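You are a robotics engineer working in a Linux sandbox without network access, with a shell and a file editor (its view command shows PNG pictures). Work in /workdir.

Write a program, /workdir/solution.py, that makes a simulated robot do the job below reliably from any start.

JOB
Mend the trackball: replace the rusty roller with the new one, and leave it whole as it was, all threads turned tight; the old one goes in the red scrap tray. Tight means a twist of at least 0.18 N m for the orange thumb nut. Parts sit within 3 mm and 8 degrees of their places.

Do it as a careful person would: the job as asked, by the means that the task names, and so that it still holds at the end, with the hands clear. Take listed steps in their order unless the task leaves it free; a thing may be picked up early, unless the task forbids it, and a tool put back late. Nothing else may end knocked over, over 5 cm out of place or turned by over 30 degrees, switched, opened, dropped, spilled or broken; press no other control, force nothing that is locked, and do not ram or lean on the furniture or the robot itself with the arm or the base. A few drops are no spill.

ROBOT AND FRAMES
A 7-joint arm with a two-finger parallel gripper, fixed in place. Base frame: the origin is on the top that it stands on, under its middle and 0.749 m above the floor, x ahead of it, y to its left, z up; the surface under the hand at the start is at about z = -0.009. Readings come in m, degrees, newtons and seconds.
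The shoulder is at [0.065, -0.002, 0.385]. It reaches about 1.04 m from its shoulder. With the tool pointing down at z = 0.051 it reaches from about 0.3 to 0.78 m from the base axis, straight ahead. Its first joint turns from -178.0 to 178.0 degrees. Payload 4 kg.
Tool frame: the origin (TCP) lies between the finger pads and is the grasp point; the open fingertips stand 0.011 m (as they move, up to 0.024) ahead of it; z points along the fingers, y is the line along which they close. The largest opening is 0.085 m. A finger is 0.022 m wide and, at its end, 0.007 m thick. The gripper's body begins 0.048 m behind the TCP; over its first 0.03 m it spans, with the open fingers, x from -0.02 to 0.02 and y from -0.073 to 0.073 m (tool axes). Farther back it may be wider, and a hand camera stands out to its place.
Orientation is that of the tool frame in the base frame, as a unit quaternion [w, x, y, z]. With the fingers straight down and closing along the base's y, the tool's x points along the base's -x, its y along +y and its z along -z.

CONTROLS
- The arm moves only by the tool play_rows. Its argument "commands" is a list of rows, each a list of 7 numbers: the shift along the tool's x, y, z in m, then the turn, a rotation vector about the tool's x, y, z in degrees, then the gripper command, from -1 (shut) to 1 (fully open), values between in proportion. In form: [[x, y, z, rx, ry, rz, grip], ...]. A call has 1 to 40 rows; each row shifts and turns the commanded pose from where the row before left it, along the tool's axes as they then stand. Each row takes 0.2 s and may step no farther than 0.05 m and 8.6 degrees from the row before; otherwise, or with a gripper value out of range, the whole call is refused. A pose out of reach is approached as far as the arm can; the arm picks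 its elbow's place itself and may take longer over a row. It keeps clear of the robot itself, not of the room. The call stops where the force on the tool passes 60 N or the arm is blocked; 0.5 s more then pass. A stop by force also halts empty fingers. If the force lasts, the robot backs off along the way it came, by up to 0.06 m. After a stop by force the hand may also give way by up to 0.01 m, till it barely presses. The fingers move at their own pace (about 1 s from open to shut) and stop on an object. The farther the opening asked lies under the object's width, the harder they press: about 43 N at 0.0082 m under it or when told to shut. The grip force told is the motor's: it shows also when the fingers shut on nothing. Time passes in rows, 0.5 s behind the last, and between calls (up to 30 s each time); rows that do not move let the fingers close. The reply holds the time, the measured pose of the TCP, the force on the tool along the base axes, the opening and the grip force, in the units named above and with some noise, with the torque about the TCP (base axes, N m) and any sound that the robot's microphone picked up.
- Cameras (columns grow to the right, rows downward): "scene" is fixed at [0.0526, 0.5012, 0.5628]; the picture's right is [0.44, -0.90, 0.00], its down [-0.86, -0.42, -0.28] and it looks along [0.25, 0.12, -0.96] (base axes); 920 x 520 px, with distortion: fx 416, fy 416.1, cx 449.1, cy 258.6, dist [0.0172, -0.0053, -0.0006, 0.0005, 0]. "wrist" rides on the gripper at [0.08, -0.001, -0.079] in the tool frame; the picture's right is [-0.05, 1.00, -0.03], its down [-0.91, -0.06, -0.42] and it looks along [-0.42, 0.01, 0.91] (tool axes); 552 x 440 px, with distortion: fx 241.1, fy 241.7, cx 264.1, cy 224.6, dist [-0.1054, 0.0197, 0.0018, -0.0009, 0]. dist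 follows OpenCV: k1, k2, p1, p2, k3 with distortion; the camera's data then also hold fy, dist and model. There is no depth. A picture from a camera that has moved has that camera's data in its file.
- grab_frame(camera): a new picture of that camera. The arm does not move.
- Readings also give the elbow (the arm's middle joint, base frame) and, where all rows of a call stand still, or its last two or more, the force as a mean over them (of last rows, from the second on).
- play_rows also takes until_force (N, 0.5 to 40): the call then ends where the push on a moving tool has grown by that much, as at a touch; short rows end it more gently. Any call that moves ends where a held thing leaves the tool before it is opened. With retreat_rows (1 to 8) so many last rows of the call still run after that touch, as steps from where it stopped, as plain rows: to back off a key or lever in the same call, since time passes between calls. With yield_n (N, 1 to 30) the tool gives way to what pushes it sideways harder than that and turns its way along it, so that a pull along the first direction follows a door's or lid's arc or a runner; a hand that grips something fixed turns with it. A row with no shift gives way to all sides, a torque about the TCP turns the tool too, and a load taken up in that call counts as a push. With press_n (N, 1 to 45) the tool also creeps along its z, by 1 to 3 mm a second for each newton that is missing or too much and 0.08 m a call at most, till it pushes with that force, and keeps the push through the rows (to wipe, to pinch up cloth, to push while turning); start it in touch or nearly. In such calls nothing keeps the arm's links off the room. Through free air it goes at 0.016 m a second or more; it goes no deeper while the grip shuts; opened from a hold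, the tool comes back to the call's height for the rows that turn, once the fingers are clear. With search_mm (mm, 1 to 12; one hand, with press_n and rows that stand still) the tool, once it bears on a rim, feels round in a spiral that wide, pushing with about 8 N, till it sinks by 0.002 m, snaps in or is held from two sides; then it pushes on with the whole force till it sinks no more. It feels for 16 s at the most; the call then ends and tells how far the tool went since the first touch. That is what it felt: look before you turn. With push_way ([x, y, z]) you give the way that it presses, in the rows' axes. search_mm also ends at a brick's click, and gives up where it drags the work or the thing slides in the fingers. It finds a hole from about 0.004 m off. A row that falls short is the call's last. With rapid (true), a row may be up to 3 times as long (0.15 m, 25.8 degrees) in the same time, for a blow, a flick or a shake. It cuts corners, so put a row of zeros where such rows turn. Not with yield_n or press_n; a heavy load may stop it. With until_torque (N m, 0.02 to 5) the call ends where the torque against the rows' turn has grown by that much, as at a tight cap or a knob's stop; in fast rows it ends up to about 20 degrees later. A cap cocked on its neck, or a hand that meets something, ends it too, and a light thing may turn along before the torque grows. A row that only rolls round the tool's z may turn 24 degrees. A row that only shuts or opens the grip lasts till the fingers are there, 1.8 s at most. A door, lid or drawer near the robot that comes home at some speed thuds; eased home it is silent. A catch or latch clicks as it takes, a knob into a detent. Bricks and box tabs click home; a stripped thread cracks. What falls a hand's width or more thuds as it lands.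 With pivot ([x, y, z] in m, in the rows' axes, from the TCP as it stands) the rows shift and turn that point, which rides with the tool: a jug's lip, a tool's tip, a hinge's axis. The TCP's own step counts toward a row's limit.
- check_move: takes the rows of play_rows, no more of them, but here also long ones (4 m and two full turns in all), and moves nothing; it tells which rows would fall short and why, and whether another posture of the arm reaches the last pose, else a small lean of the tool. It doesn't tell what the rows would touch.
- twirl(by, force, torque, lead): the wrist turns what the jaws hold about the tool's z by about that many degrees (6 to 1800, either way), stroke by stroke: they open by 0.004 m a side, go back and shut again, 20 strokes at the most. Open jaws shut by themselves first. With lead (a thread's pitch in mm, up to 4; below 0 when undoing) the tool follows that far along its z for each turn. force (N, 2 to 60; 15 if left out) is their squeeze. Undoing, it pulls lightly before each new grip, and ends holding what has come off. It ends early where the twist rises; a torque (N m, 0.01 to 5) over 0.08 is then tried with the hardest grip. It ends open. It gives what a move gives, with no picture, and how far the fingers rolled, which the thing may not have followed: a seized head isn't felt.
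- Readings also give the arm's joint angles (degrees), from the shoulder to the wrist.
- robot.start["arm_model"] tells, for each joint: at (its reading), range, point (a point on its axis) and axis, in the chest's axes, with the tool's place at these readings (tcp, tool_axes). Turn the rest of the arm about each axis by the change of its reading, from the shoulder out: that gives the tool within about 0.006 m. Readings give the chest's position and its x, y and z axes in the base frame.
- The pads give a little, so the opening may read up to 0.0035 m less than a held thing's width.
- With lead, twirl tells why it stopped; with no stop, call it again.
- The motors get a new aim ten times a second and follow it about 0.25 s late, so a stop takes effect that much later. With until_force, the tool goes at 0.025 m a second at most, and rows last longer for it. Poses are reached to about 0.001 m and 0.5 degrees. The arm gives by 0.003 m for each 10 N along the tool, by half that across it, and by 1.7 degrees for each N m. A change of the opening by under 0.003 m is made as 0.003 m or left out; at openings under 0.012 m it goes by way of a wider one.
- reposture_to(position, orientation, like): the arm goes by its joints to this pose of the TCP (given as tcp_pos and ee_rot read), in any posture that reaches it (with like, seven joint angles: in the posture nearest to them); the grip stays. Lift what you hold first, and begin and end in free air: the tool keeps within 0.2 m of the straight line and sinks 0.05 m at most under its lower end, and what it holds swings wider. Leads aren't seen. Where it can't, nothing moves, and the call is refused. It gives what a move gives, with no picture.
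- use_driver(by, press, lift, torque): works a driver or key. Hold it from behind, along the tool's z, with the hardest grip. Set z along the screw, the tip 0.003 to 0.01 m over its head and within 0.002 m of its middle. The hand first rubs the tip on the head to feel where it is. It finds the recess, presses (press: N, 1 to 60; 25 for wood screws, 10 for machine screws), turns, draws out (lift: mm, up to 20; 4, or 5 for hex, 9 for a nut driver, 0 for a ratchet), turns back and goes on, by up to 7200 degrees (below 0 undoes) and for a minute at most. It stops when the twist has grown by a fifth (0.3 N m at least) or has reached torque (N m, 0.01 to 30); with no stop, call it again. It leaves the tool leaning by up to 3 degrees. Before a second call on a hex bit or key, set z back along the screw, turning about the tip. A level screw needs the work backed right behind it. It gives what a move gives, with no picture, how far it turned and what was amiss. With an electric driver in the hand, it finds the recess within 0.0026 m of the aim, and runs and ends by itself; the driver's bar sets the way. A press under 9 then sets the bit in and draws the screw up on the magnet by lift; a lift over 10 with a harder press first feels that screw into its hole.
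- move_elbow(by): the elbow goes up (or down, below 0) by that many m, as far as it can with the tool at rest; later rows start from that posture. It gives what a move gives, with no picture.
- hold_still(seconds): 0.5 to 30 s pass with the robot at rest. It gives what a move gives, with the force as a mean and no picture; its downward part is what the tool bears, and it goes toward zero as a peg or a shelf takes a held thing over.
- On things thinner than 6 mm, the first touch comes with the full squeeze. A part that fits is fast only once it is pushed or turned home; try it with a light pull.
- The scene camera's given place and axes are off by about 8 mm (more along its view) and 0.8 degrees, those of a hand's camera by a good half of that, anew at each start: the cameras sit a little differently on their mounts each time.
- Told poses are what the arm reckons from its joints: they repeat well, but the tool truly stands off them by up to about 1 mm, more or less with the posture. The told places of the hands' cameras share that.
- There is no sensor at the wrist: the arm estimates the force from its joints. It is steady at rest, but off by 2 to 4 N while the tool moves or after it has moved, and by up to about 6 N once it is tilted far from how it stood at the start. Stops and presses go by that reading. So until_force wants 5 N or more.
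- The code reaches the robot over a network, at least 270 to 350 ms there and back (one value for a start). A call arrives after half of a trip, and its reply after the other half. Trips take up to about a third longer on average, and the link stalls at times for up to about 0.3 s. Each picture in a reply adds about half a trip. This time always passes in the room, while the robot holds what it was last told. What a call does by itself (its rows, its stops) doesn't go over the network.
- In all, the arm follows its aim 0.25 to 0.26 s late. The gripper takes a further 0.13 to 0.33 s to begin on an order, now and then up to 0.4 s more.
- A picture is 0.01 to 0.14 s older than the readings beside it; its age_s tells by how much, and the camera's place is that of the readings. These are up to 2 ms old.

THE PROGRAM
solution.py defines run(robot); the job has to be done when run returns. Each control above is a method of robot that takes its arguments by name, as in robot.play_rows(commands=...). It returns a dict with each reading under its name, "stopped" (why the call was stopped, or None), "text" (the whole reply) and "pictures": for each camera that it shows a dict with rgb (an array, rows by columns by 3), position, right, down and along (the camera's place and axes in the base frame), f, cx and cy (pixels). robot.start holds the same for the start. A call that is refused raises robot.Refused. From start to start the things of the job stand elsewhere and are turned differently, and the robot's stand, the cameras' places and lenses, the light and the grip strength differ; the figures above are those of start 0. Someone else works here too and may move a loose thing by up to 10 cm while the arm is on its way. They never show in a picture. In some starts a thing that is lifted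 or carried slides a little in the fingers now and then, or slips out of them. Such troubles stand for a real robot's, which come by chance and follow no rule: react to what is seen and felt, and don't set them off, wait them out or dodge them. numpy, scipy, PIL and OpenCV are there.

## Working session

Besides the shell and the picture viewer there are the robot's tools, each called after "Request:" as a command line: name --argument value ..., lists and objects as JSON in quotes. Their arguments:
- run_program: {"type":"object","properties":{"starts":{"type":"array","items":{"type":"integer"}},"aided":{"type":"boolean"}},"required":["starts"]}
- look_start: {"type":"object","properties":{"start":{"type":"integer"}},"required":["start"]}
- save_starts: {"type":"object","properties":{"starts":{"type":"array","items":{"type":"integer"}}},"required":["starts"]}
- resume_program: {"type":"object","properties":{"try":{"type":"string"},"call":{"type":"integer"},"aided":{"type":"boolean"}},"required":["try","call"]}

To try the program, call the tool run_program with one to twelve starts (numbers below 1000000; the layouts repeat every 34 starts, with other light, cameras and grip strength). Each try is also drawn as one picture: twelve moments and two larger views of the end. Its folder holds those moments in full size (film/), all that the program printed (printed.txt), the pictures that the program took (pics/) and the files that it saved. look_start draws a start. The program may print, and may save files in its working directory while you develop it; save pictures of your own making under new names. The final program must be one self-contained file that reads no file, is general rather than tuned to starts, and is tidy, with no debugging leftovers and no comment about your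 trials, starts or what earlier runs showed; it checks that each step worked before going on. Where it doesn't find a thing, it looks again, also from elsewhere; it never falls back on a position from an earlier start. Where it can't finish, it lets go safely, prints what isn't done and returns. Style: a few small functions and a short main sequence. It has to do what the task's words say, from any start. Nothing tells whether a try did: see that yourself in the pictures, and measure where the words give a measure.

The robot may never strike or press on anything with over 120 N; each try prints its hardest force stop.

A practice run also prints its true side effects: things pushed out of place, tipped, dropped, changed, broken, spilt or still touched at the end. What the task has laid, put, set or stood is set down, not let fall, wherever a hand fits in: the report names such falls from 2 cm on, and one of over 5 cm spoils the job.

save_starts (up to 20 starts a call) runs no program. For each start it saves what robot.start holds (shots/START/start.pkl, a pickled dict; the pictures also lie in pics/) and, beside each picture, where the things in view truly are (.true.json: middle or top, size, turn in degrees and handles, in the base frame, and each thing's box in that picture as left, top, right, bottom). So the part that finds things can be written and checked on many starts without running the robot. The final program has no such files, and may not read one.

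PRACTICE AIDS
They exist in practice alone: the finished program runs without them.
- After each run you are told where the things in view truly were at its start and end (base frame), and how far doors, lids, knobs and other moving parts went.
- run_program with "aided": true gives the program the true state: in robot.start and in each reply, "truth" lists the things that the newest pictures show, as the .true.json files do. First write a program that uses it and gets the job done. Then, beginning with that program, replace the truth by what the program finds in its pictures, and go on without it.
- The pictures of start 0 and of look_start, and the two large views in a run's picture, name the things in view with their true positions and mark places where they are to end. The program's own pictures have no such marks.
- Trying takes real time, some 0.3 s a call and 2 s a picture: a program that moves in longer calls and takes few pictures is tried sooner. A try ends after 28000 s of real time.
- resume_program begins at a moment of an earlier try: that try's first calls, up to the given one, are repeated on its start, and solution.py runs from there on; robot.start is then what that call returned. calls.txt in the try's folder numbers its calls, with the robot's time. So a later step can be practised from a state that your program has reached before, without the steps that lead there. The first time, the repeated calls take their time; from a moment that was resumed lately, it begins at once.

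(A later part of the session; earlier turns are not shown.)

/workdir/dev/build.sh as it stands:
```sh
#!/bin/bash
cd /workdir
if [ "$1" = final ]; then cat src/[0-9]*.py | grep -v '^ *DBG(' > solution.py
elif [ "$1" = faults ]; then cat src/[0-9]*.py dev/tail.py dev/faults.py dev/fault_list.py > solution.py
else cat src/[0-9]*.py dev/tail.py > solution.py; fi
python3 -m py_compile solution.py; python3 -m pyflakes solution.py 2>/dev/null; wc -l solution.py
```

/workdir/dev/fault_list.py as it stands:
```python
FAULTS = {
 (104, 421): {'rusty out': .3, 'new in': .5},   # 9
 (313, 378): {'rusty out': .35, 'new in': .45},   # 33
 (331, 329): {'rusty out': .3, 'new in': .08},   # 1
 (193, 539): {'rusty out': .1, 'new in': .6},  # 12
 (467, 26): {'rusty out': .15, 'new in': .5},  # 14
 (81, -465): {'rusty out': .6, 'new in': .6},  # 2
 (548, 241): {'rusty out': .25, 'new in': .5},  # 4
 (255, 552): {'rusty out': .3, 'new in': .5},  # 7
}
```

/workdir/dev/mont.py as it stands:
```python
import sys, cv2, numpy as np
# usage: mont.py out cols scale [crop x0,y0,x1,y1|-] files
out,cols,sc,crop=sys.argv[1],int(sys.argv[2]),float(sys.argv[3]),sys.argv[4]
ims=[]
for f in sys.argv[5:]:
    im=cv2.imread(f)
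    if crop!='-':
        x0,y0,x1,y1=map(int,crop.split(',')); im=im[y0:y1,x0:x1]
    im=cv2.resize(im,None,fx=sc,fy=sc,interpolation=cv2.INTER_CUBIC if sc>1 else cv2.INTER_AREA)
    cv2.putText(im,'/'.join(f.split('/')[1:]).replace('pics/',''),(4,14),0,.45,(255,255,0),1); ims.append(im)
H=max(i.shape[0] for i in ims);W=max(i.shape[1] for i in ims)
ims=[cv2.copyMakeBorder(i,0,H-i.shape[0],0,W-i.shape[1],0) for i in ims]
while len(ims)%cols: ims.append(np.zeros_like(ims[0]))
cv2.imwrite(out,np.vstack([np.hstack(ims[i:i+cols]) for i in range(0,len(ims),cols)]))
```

View /workdir/dev/end062.png

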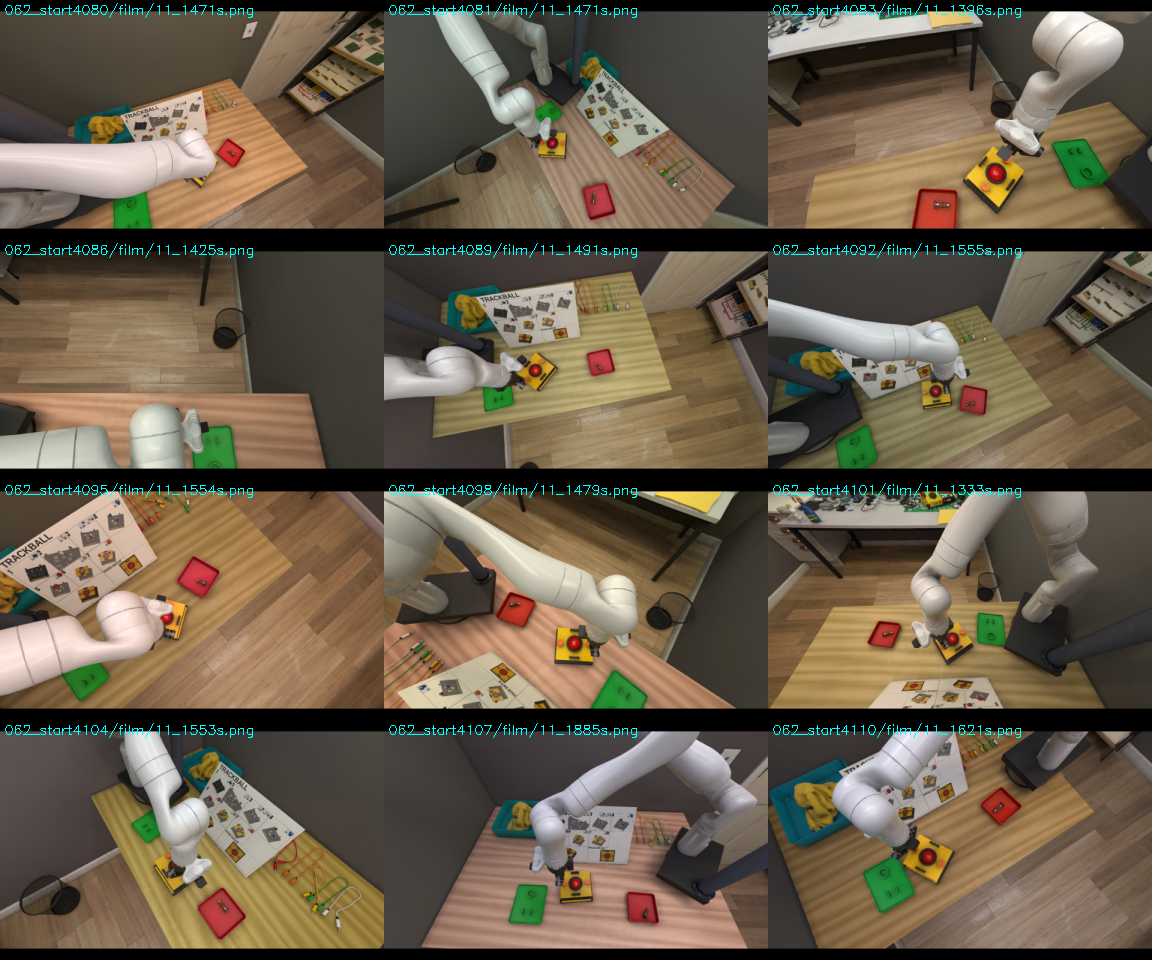

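View /workdir/dev/endw062.png

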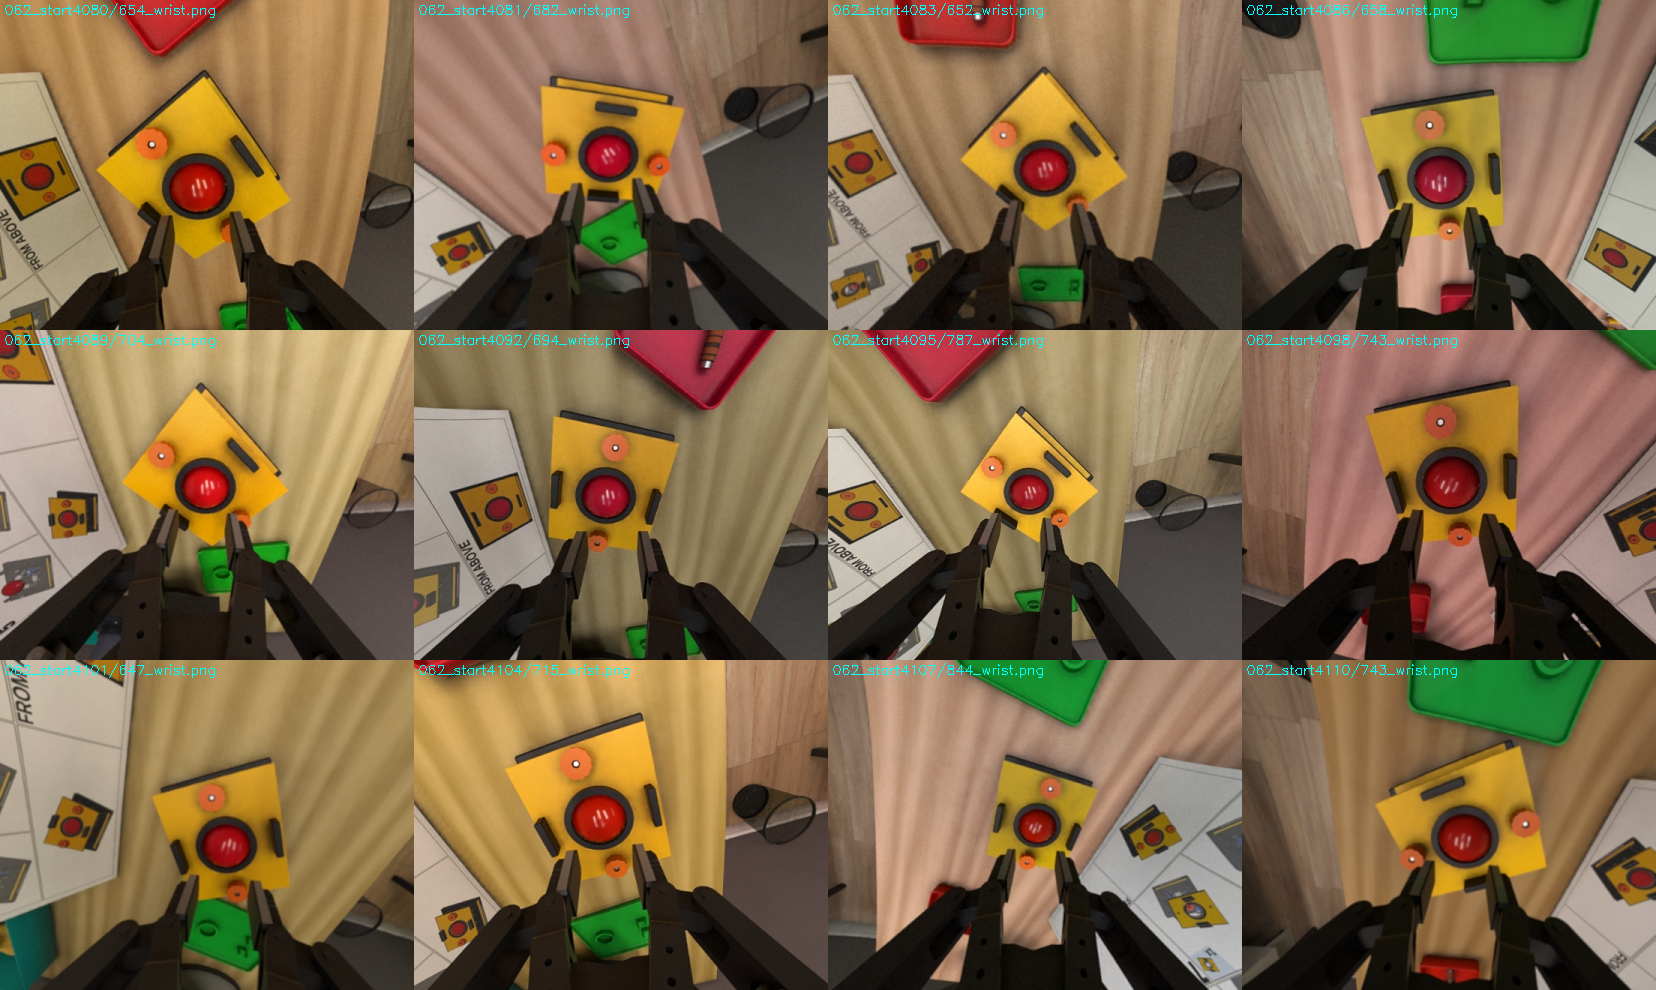

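```bash
cd /workdir && ls runs/062_start4086/pics | grep wrist.png | cut -c1-3 | tr '\n' ' '; echo; ls runs/062_start4092/pics | grep wrist.png | cut -c1-3 | tr '\n' ' '; python3 dev/mont.py dev/m.png 4 0.7 - runs/062_start4098/pics/{550,552,562,580}_wrist.png runs/062_start4104/pics/{360,362,370,388}_wrist.png runs/062_start4080/pics/{484,493,495,497}_wrist.png runs/062_start4110/pics/{319,328,331,333}_wrist.png; sed -n 490,512p runs/062_start4098/calls.txt | tr '\n' ';'
```

```text
000 004 007 009 012 014 025 029 072 083 121 131 139 148 151 161 164 172 176 178 180 183 185 194 203 211 213 221 224 234 236 252 260 262 269 278 286 288 307 314 316 330 338 340 353 361 363 500 509 516 518 658 
000 003 006 008 011 013 024 028 071 082 120 130 139 148 152 159 162 170 174 176 178 181 183 192 201 211 213 221 224 232 234 255 265 268 270 278 288 290 298 307 316 318 337 344 346 360 367 369 383 391 393 535 543 550 552 694 490 1115.4 s play_rows;491 1117.5 s play_rows;492 1119.1 s play_rows;493 1120.9 s play_rows;494 1124.2 s play_rows;495 1124.5 s grab_frame;496 1128.0 s play_rows;497 1128.3 s grab_frame;498 1131.3 s play_rows;499 1132.5 s play_rows;500 1133.8 s play_rows;501 1135.0 s play_rows;502 1137.8 s play_rows;503 1154.8 s play_rows;504 1156.5 s play_rows;505 1159.3 s play_rows;506 1159.7 s grab_frame;507 1164.6 s play_rows;508 1169.2 s play_rows;509 1170.2 s play_rows;510 1171.6 s play_rows;511 1173.0 s play_rows;512 1174.9 s play_rows;
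```

View /workdir/dev/m.png

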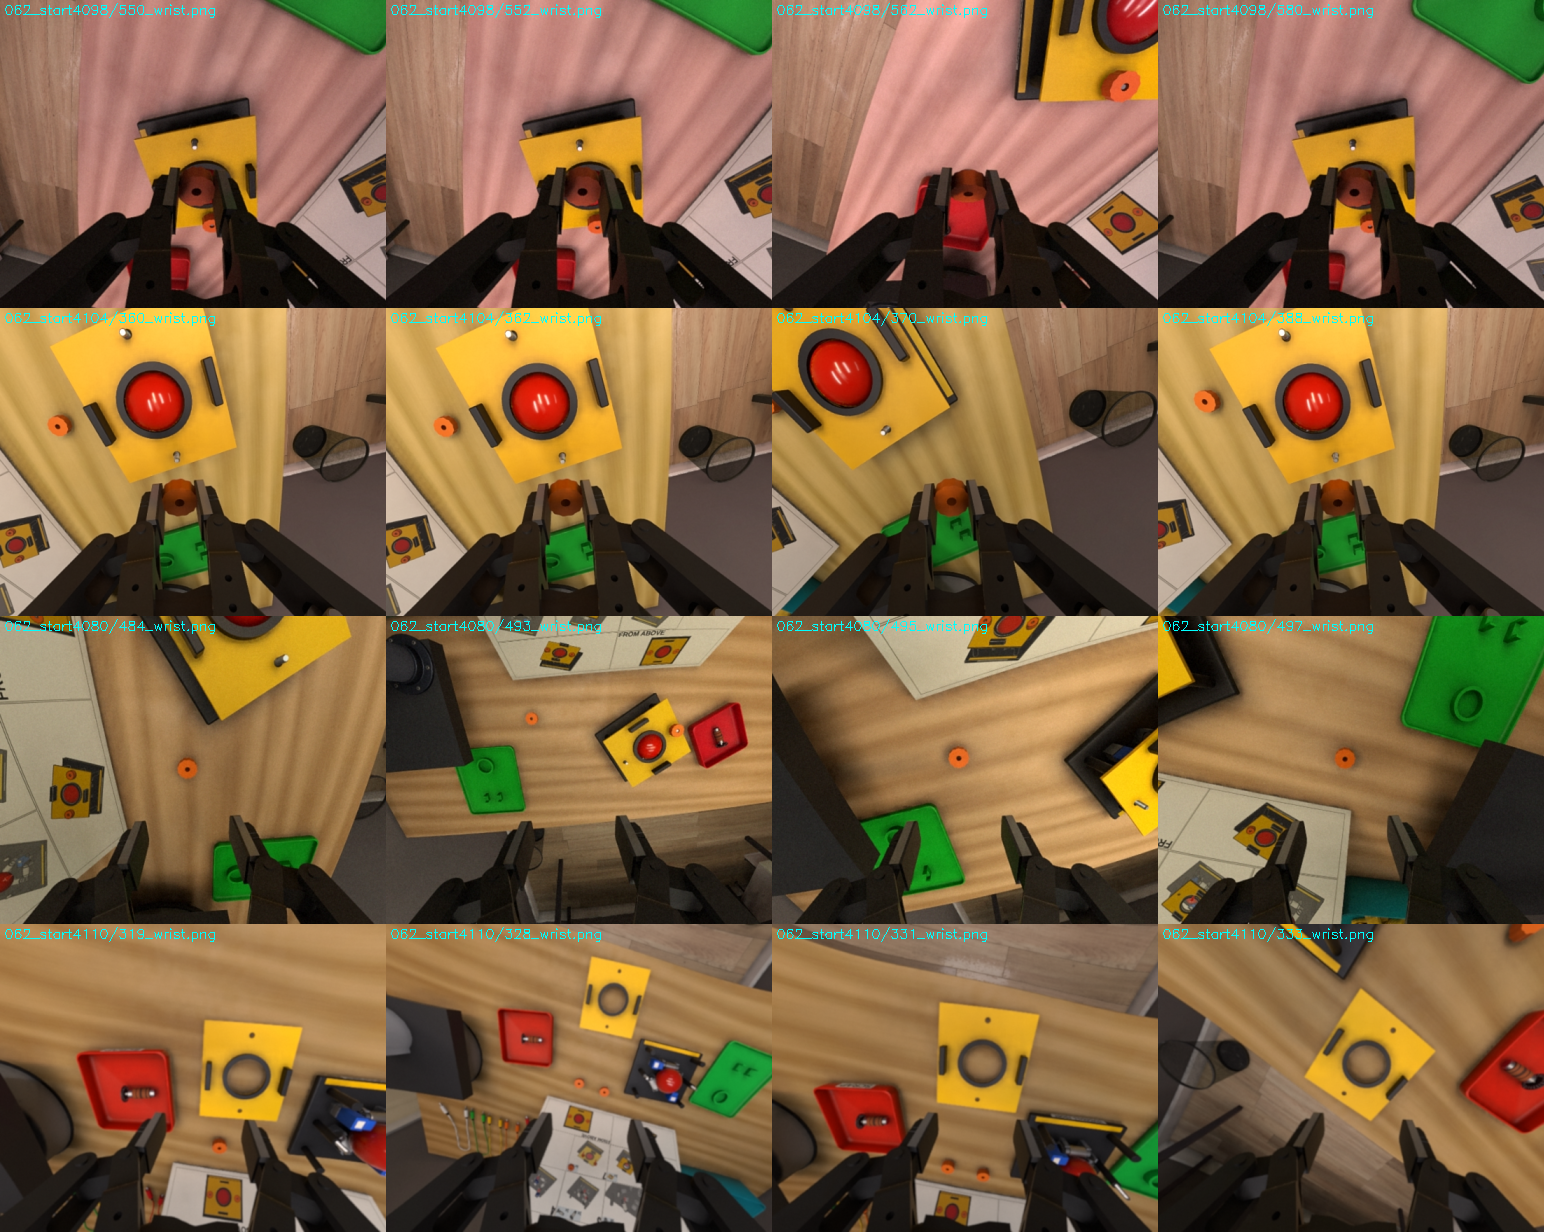

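```bash
cd /workdir && dev/build.sh && cat dev/tail.py dev/lg.sh && python3 dev/mont.py dev/m2.png 3 0.7 - runs/062_start4086/pics/{213,221,224}_wrist.png
```

```text
1676 solution.py


# ---- development logging
import pickle as _pk, time as _tm
_run = run
class _Spy:
    def __init__(s, r): s.r = r; s.start = r.start; s.Refused = r.Refused; s.n = 0; s.log = []; s.f = open("log.txt", "w")
    def __getattr__(s, name):
        def call(**kw):
            import inspect
            who = '<'.join(f.function for f in inspect.stack(0)[1:7] if f.function not in ('follow', 'run', '<module>', 'go', 'stand'))
            o = getattr(s.r, name)(**kw); s.n += 1
            s.log.append((name, kw, {k: ({c: {a: b for a, b in p.items() if a != 'rgb'} for c, p in v.items()} if k == 'pictures' else v) for k, v in o.items()}))
            opt = {k: v for k, v in kw.items() if k != 'commands'}
            if 'tcp_pos' in o:
                ex = [l[:90] for l in o['text'].split('\n') if not l.startswith(('chest', 'elbow', 'ee_rot', 'joint', 't:', 'tcp', 'wrist', 'mean', 'gr'))]
                print(s.n, 't%.0f' % o['t'], who, len(kw.get('commands', [])), opt or '', np.round(np.multiply(o['tcp_pos'], 1e3), 1).tolist(), 'F', o.get('mean force', o['wrist_force']), 'T', o['wrist_torque'][2], 'w%.1f' % (o['gripper_width'] * 1e3), 'j', [round(x) for x in o['joint angles']], *ex, file=s.f, flush=True)
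            else:
                print(s.n, who, opt, file=s.f, flush=True)
            return o
        return call
def run(robot):
    global SPY
    SPY = _Spy(robot); t0 = _tm.time(); c0 = _tm.process_time()
    try: _run(SPY)
    except Exception as e:
        import traceback; print('CRASH', repr(e), [(f.name, f.lineno) for f in traceback.extract_tb(e.__traceback__)[-4:]])
    finally:
        _pk.dump((robot.start, SPY.log), open("log.pkl", "wb"))
        print('calls', SPY.n, 'real %.0f' % (_tm.time() - t0), 'cpu %.0f' % (_tm.process_time() - c0))
def DBG(tag, *a):
    a = list(a); extra = ''
    if len(a) > 2 and isinstance(a[1], View):
        th, v, pose = a[:3]; a = [th.name] + a[3:]
        old = a.pop() if np.shape(a[-1]) == (4, 4) else None
        px = v.project(apply(pose, corners_of(th.shape))); c = (px.min(0) + px.max(0)) / 2; half = min(np.ptp(px, axis=0).max() / 2 + 18, 300); z = 150 / half; o = c - half
        im = np.clip(v.rgb[:, :, ::-1], 0, 255).astype(np.uint8).copy(); im[v.clear == 0] = im[v.clear == 0] * .8 + [0, 25, 0]
        im = cv2.warpAffine(im, np.array([[z, 0, -o[0] * z], [0, z, -o[1] * z]]), (300, 300), flags=cv2.INTER_CUBIC)
        for P, col in ((old, (255, 255, 255)), (pose, (255, 255, 0))):
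            if P is not None:
                for _, k in th.shape:
                    for p in v.outline(apply(P, k))[1]: cv2.circle(im, tuple(int(x) for x in np.round((p - o) * z)), 1, col, -1)
        for e in v.edges(th.shape, pose, 2)[0]: cv2.circle(im, tuple(int(x) for x in np.round((e[3:5] - o) * z)), 1, (255, 0, 255), -1)
        cv2.imwrite('d%03d_%s_%s.png' % (SPY.n, tag, th.name.replace(' ', '')), im)
        k = corners_of(ROLLER if 'roller' in th.name else th.shape); mid = apply(pose, (k.min(0) + k.max(0)) / 2)
        tr = [o for n, _, o in SPY.log if n == 'grab_frame'][-1].get('truth') or []
        tr = [t for t in tr if {'trackball': 'trackball base', 'ball': 'red ball'}.get(th.name, th.name) in t['name'] and 'centre' in t]
        extra = 'at %s y%.0f' % (mid.round(1).tolist(), bearing(pose[:, 0]))
        if tr:
            t = min(tr, key=lambda t: norm(np.multiply(t['centre'], 1e3) - mid))
            extra += ' err %s dy%.0f tilt%s' % ((mid - np.multiply(t['centre'], 1e3)).round(1).tolist(), wrap(bearing(pose[:, 0]) - t['yaw']), t.get('tilt'))
    print('  #', SPY.n, tag, *a, extra, file=SPY.f, flush=True)
np.set_printoptions(suppress=True, legacy='1.25') if np.__version__ >= '2' else np.set_printoptions(suppress=True)
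#!/bin/bash
# lg.sh run from to [width]
awk -v a=$2 -v b=$3 '{n=($1=="#")?$2:$1; if(n>=a&&n<=b)print}' /workdir/runs/$1/log.txt | grep -vE 'handiest|look<' | sed -E 's/play<//; s/<(attempt|mend|lift_out)[a-z_<]*//; s/; the commanded.*//; s/ j \[.*, (-?[0-9]+), (-?[0-9]+)\]/ j \1,\2/; s/stopped in row/STOP/; s/the force on the tool changed by as much as was asked/force/; s/the torque grew by the amount asked/torque/; s/, /,/g' | cut -c1-${4:-150}
```

View /workdir/dev/m2.png

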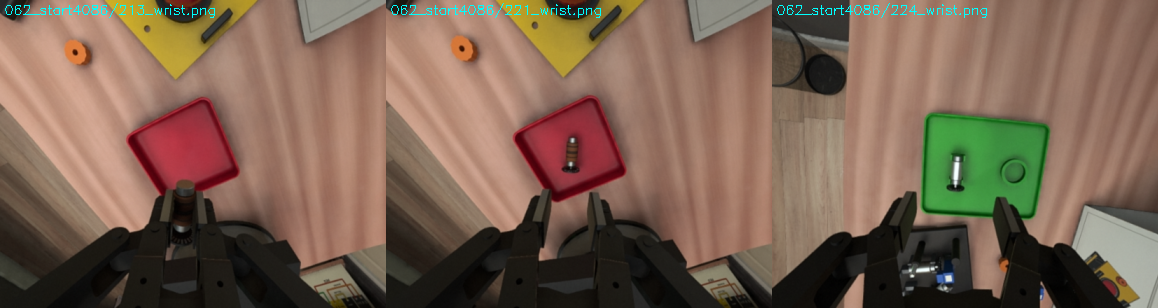

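Request:
run_program --starts '[4098,4104,4110,4092,4086]' --aided true

```text
start 4098: the program ran to its end; ended at 1379 s after 632 calls; force stops 0; side effects: none; picture: runs/063_start4098/film.png
truly, at the start (base frame, m): trackball base middle [0.28, 0.518, 0.029], turned -102.0 degrees; new roller middle [0.472, 0.703, 0.012], turned -135.0 degrees; red ball middle [0.28, 0.518, 0.045], turned -102.0 degrees; trackball cover middle [0.28, 0.518, 0.059], turned -102.0 degrees; orange thumb nut middle [0.292, 0.574, 0.06], turned -102.0 degrees; orange thumb nut middle [0.267, 0.463, 0.06], turned -102.0 degrees; scrap top [0.084, 0.297, -0.004], turned -116.0 degrees; red scrap tray middle [0.084, 0.297, 0.007], turned -116.0 degrees
truly, at the end (base frame, m): trackball base middle [0.278, 0.517, 0.029], turned -102.0 degrees; red ball middle [0.278, 0.517, 0.045], turned -101.0 degrees; trackball cover middle [0.277, 0.517, 0.059], turned -102.0 degrees; orange thumb nut middle [0.29, 0.572, 0.06], turned -116.0 degrees; orange thumb nut middle [0.266, 0.461, 0.06], turned -103.0 degrees; rusty roller middle [0.057, 0.287, 0.006], turned -87.0 degrees; scrap top [0.084, 0.297, -0.004], turned -116.0 degrees; spares tray middle [0.503, 0.678, 0.003], turned -135.0 degrees; trackball leaflet middle [0.472, 0.286, 0.125], turned -132.0 degrees; red scrap tray middle [0.084, 0.297, 0.007], turned -116.0 degrees
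calls 632 real 2989 cpu 57

start 4104: the program ran to its end; ended at 1763 s after 704 calls; force stops 0; side effects: none; picture: runs/063_start4104/film.png
truly, at the start (base frame, m): trackball base middle [0.262, 0.486, 0.031], turned 84.0 degrees; new roller middle [0.2, 0.192, 0.013], turned 86.0 degrees; red ball middle [0.262, 0.486, 0.047], turned 84.0 degrees; trackball cover middle [0.262, 0.486, 0.061], turned 84.0 degrees; optical sensor middle [0.223, 0.461, 0.032], turned 174.0 degrees; orange thumb nut middle [0.256, 0.428, 0.063], turned 84.0 degrees; orange thumb nut middle [0.268, 0.544, 0.063], turned 84.0 degrees; scrap top [0.247, 0.704, -0.003], turned 79.0 degrees; trackball leaflet middle [-0.076, 0.512, 0.126], turned 78.0 degrees
truly, at the end (base frame, m): trackball base middle [0.259, 0.486, 0.031], turned 78.0 degrees; red ball middle [0.259, 0.486, 0.047], turned 80.0 degrees; trackball cover middle [0.259, 0.487, 0.061], turned 78.0 degrees; orange thumb nut middle [0.247, 0.43, 0.063], turned 57.0 degrees; orange thumb nut middle [0.271, 0.543, 0.063], turned 53.0 degrees; rusty roller middle [0.223, 0.694, 0.007], turned 80.0 degrees; scrap top [0.247, 0.704, -0.003], turned 79.0 degrees; red scrap tray middle [0.247, 0.704, 0.006], turned 79.0 degrees; trackball leaflet middle [-0.076, 0.512, 0.126], turned 78.0 degrees; spares tray middle [0.161, 0.191, 0.004], turned 86.0 degrees; red lead plug middle [-0.074, 0.763, -0.001], turned 122.0 degrees
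plug_in, try 1: the fingers missed the sensor
calls 704 real 3503 cpu 212

start 4110: the program ran to its end; ended at 1580 s after 660 calls; force stops 0; side effects: none; picture: runs/063_start4110/film.png
truly, at the start (base frame, m): trackball base middle [0.044, -0.63, 0.038], turned 87.0 degrees; new roller middle [0.099, -0.83, 0.019], turned 79.0 degrees; red ball middle [0.044, -0.63, 0.055], turned 87.0 degrees; trackball cover middle [0.044, -0.63, 0.07], turned 87.0 degrees; orange thumb nut middle [0.04, -0.691, 0.071], turned 87.0 degrees; orange thumb nut middle [0.048, -0.568, 0.071], turned 87.0 degrees; scrap top [0.074, -0.255, 0.002], turned 94.0 degrees; trackball leaflet middle [-0.203, -0.517, 0.131], turned 84.0 degrees; red scrap tray middle [0.074, -0.255, 0.011], turned 94.0 degrees
truly, at the end (base frame, m): trackball base middle [0.067, -0.642, 0.038], turned 58.0 degrees; red ball middle [0.067, -0.642, 0.055], turned 66.0 degrees; trackball cover middle [0.068, -0.642, 0.07], turned 58.0 degrees; orange thumb nut middle [0.035, -0.694, 0.071], turned 123.0 degrees; orange thumb nut middle [0.1, -0.59, 0.071], turned 120.0 degrees; rusty roller middle [0.075, -0.269, 0.012], turned 94.0 degrees; scrap top [0.074, -0.255, 0.002], turned 94.0 degrees; spares tray middle [0.055, -0.833, 0.01], turned 78.0 degrees; trackball leaflet middle [-0.203, -0.517, 0.131], turned 84.0 degrees
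screw_on, try 1: the fingers missed the thumb nut
calls 660 real 3125 cpu 88

start 4092: the program ran to its end; ended at 1441 s after 637 calls; force stops 0; side effects: none; picture: runs/063_start4092/film.png
truly, at the start (base frame, m): trackball base middle [0.193, 0.539, 0.027], turned 73.0 degrees; new roller middle [0.249, 0.123, 0.011], turned 87.0 degrees; red ball middle [0.193, 0.539, 0.043], turned 73.0 degrees; trackball cover middle [0.193, 0.539, 0.056], turned 73.0 degrees; orange thumb nut middle [0.177, 0.487, 0.058], turned 73.0 degrees; orange thumb nut middle [0.209, 0.592, 0.058], turned 73.0 degrees; scrap top [0.327, 0.692, -0.004], turned 45.0 degrees; trackball leaflet middle [-0.034, 0.471, 0.125], turned 80.0 degrees; red scrap tray middle [0.327, 0.692, 0.005], turned 45.0 degrees; red lead plug middle [-0.023, 0.737, -0.002], turned 84.0 degrees; red lead plug middle [-0.086, 0.72, -0.002], turned 134.0 degrees; orange lead plug middle [-0.041, 0.769, -0.002], turned 80.0 degrees
truly, at the end (base frame, m): trackball base middle [0.184, 0.568, 0.027], turned 49.0 degrees; red ball middle [0.184, 0.568, 0.043], turned 48.0 degrees; trackball cover middle [0.185, 0.568, 0.056], turned 48.0 degrees; orange thumb nut middle [0.148, 0.527, 0.058], turned -97.0 degrees; orange thumb nut middle [0.22, 0.609, 0.058], turned -107.0 degrees; rusty roller middle [0.327, 0.672, 0.005], turned 50.0 degrees; scrap top [0.332, 0.69, -0.004], turned 45.0 degrees; red scrap tray middle [0.332, 0.69, 0.005], turned 45.0 degrees; trackball leaflet middle [-0.035, 0.472, 0.125], turned 80.0 degrees; red lead plug middle [-0.023, 0.737, -0.002], turned 84.0 degrees; orange lead plug middle [-0.041, 0.769, -0.002], turned 80.0 degrees;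 red lead plug middle [-0.086, 0.72, -0.002], turned 134.0 degrees; yellow lead plug middle [-0.021, 0.869, -0.002], turned 80.0 degrees; green lead plug middle [-0.017, 0.891, -0.002], turned 80.0 degrees; green lead plug middle [-0.01, 0.93, -0.002], turned 80.0 degrees; white lead plug middle [-0.005, 0.952, -0.002], turned 67.0 degrees
calls 637 real 3032 cpu 59

start 4086: the program ran to its end; ended at 1350 s after 587 calls; force stops 0; side effects: none; picture: runs/063_start4086/film.png
truly, at the start (base frame, m): trackball base middle [0.156, -0.571, 0.031], turned 117.0 degrees; new roller middle [0.176, -0.756, 0.013], turned 107.0 degrees; red ball middle [0.156, -0.571, 0.048], turned 117.0 degrees; trackball cover middle [0.156, -0.571, 0.062], turned 117.0 degrees; orange thumb nut middle [0.183, -0.623, 0.064], turned 117.0 degrees; orange thumb nut middle [0.129, -0.518, 0.064], turned 117.0 degrees; scrap top [0.026, -0.262, -0.003], turned 104.0 degrees
truly, at the end (base frame, m): trackball base middle [0.158, -0.569, 0.031], turned 113.0 degrees; red ball middle [0.158, -0.569, 0.048], turned 113.0 degrees; trackball cover middle [0.158, -0.57, 0.062], turned 113.0 degrees; orange thumb nut middle [0.181, -0.624, 0.064], turned 46.0 degrees; orange thumb nut middle [0.135, -0.514, 0.064], turned 50.0 degrees; rusty roller middle [0.027, -0.259, 0.007], turned 74.0 degrees; scrap top [0.026, -0.262, -0.003], turned 104.0 degrees; spares tray middle [0.139, -0.772, 0.004], turned 108.0 degrees; trackball leaflet middle [-0.195, -0.599, 0.125], turned 104.0 degrees; red scrap tray middle [0.026, -0.262, 0.007], turned 104.0 degrees
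calls 587 real 2704 cpu 53
```

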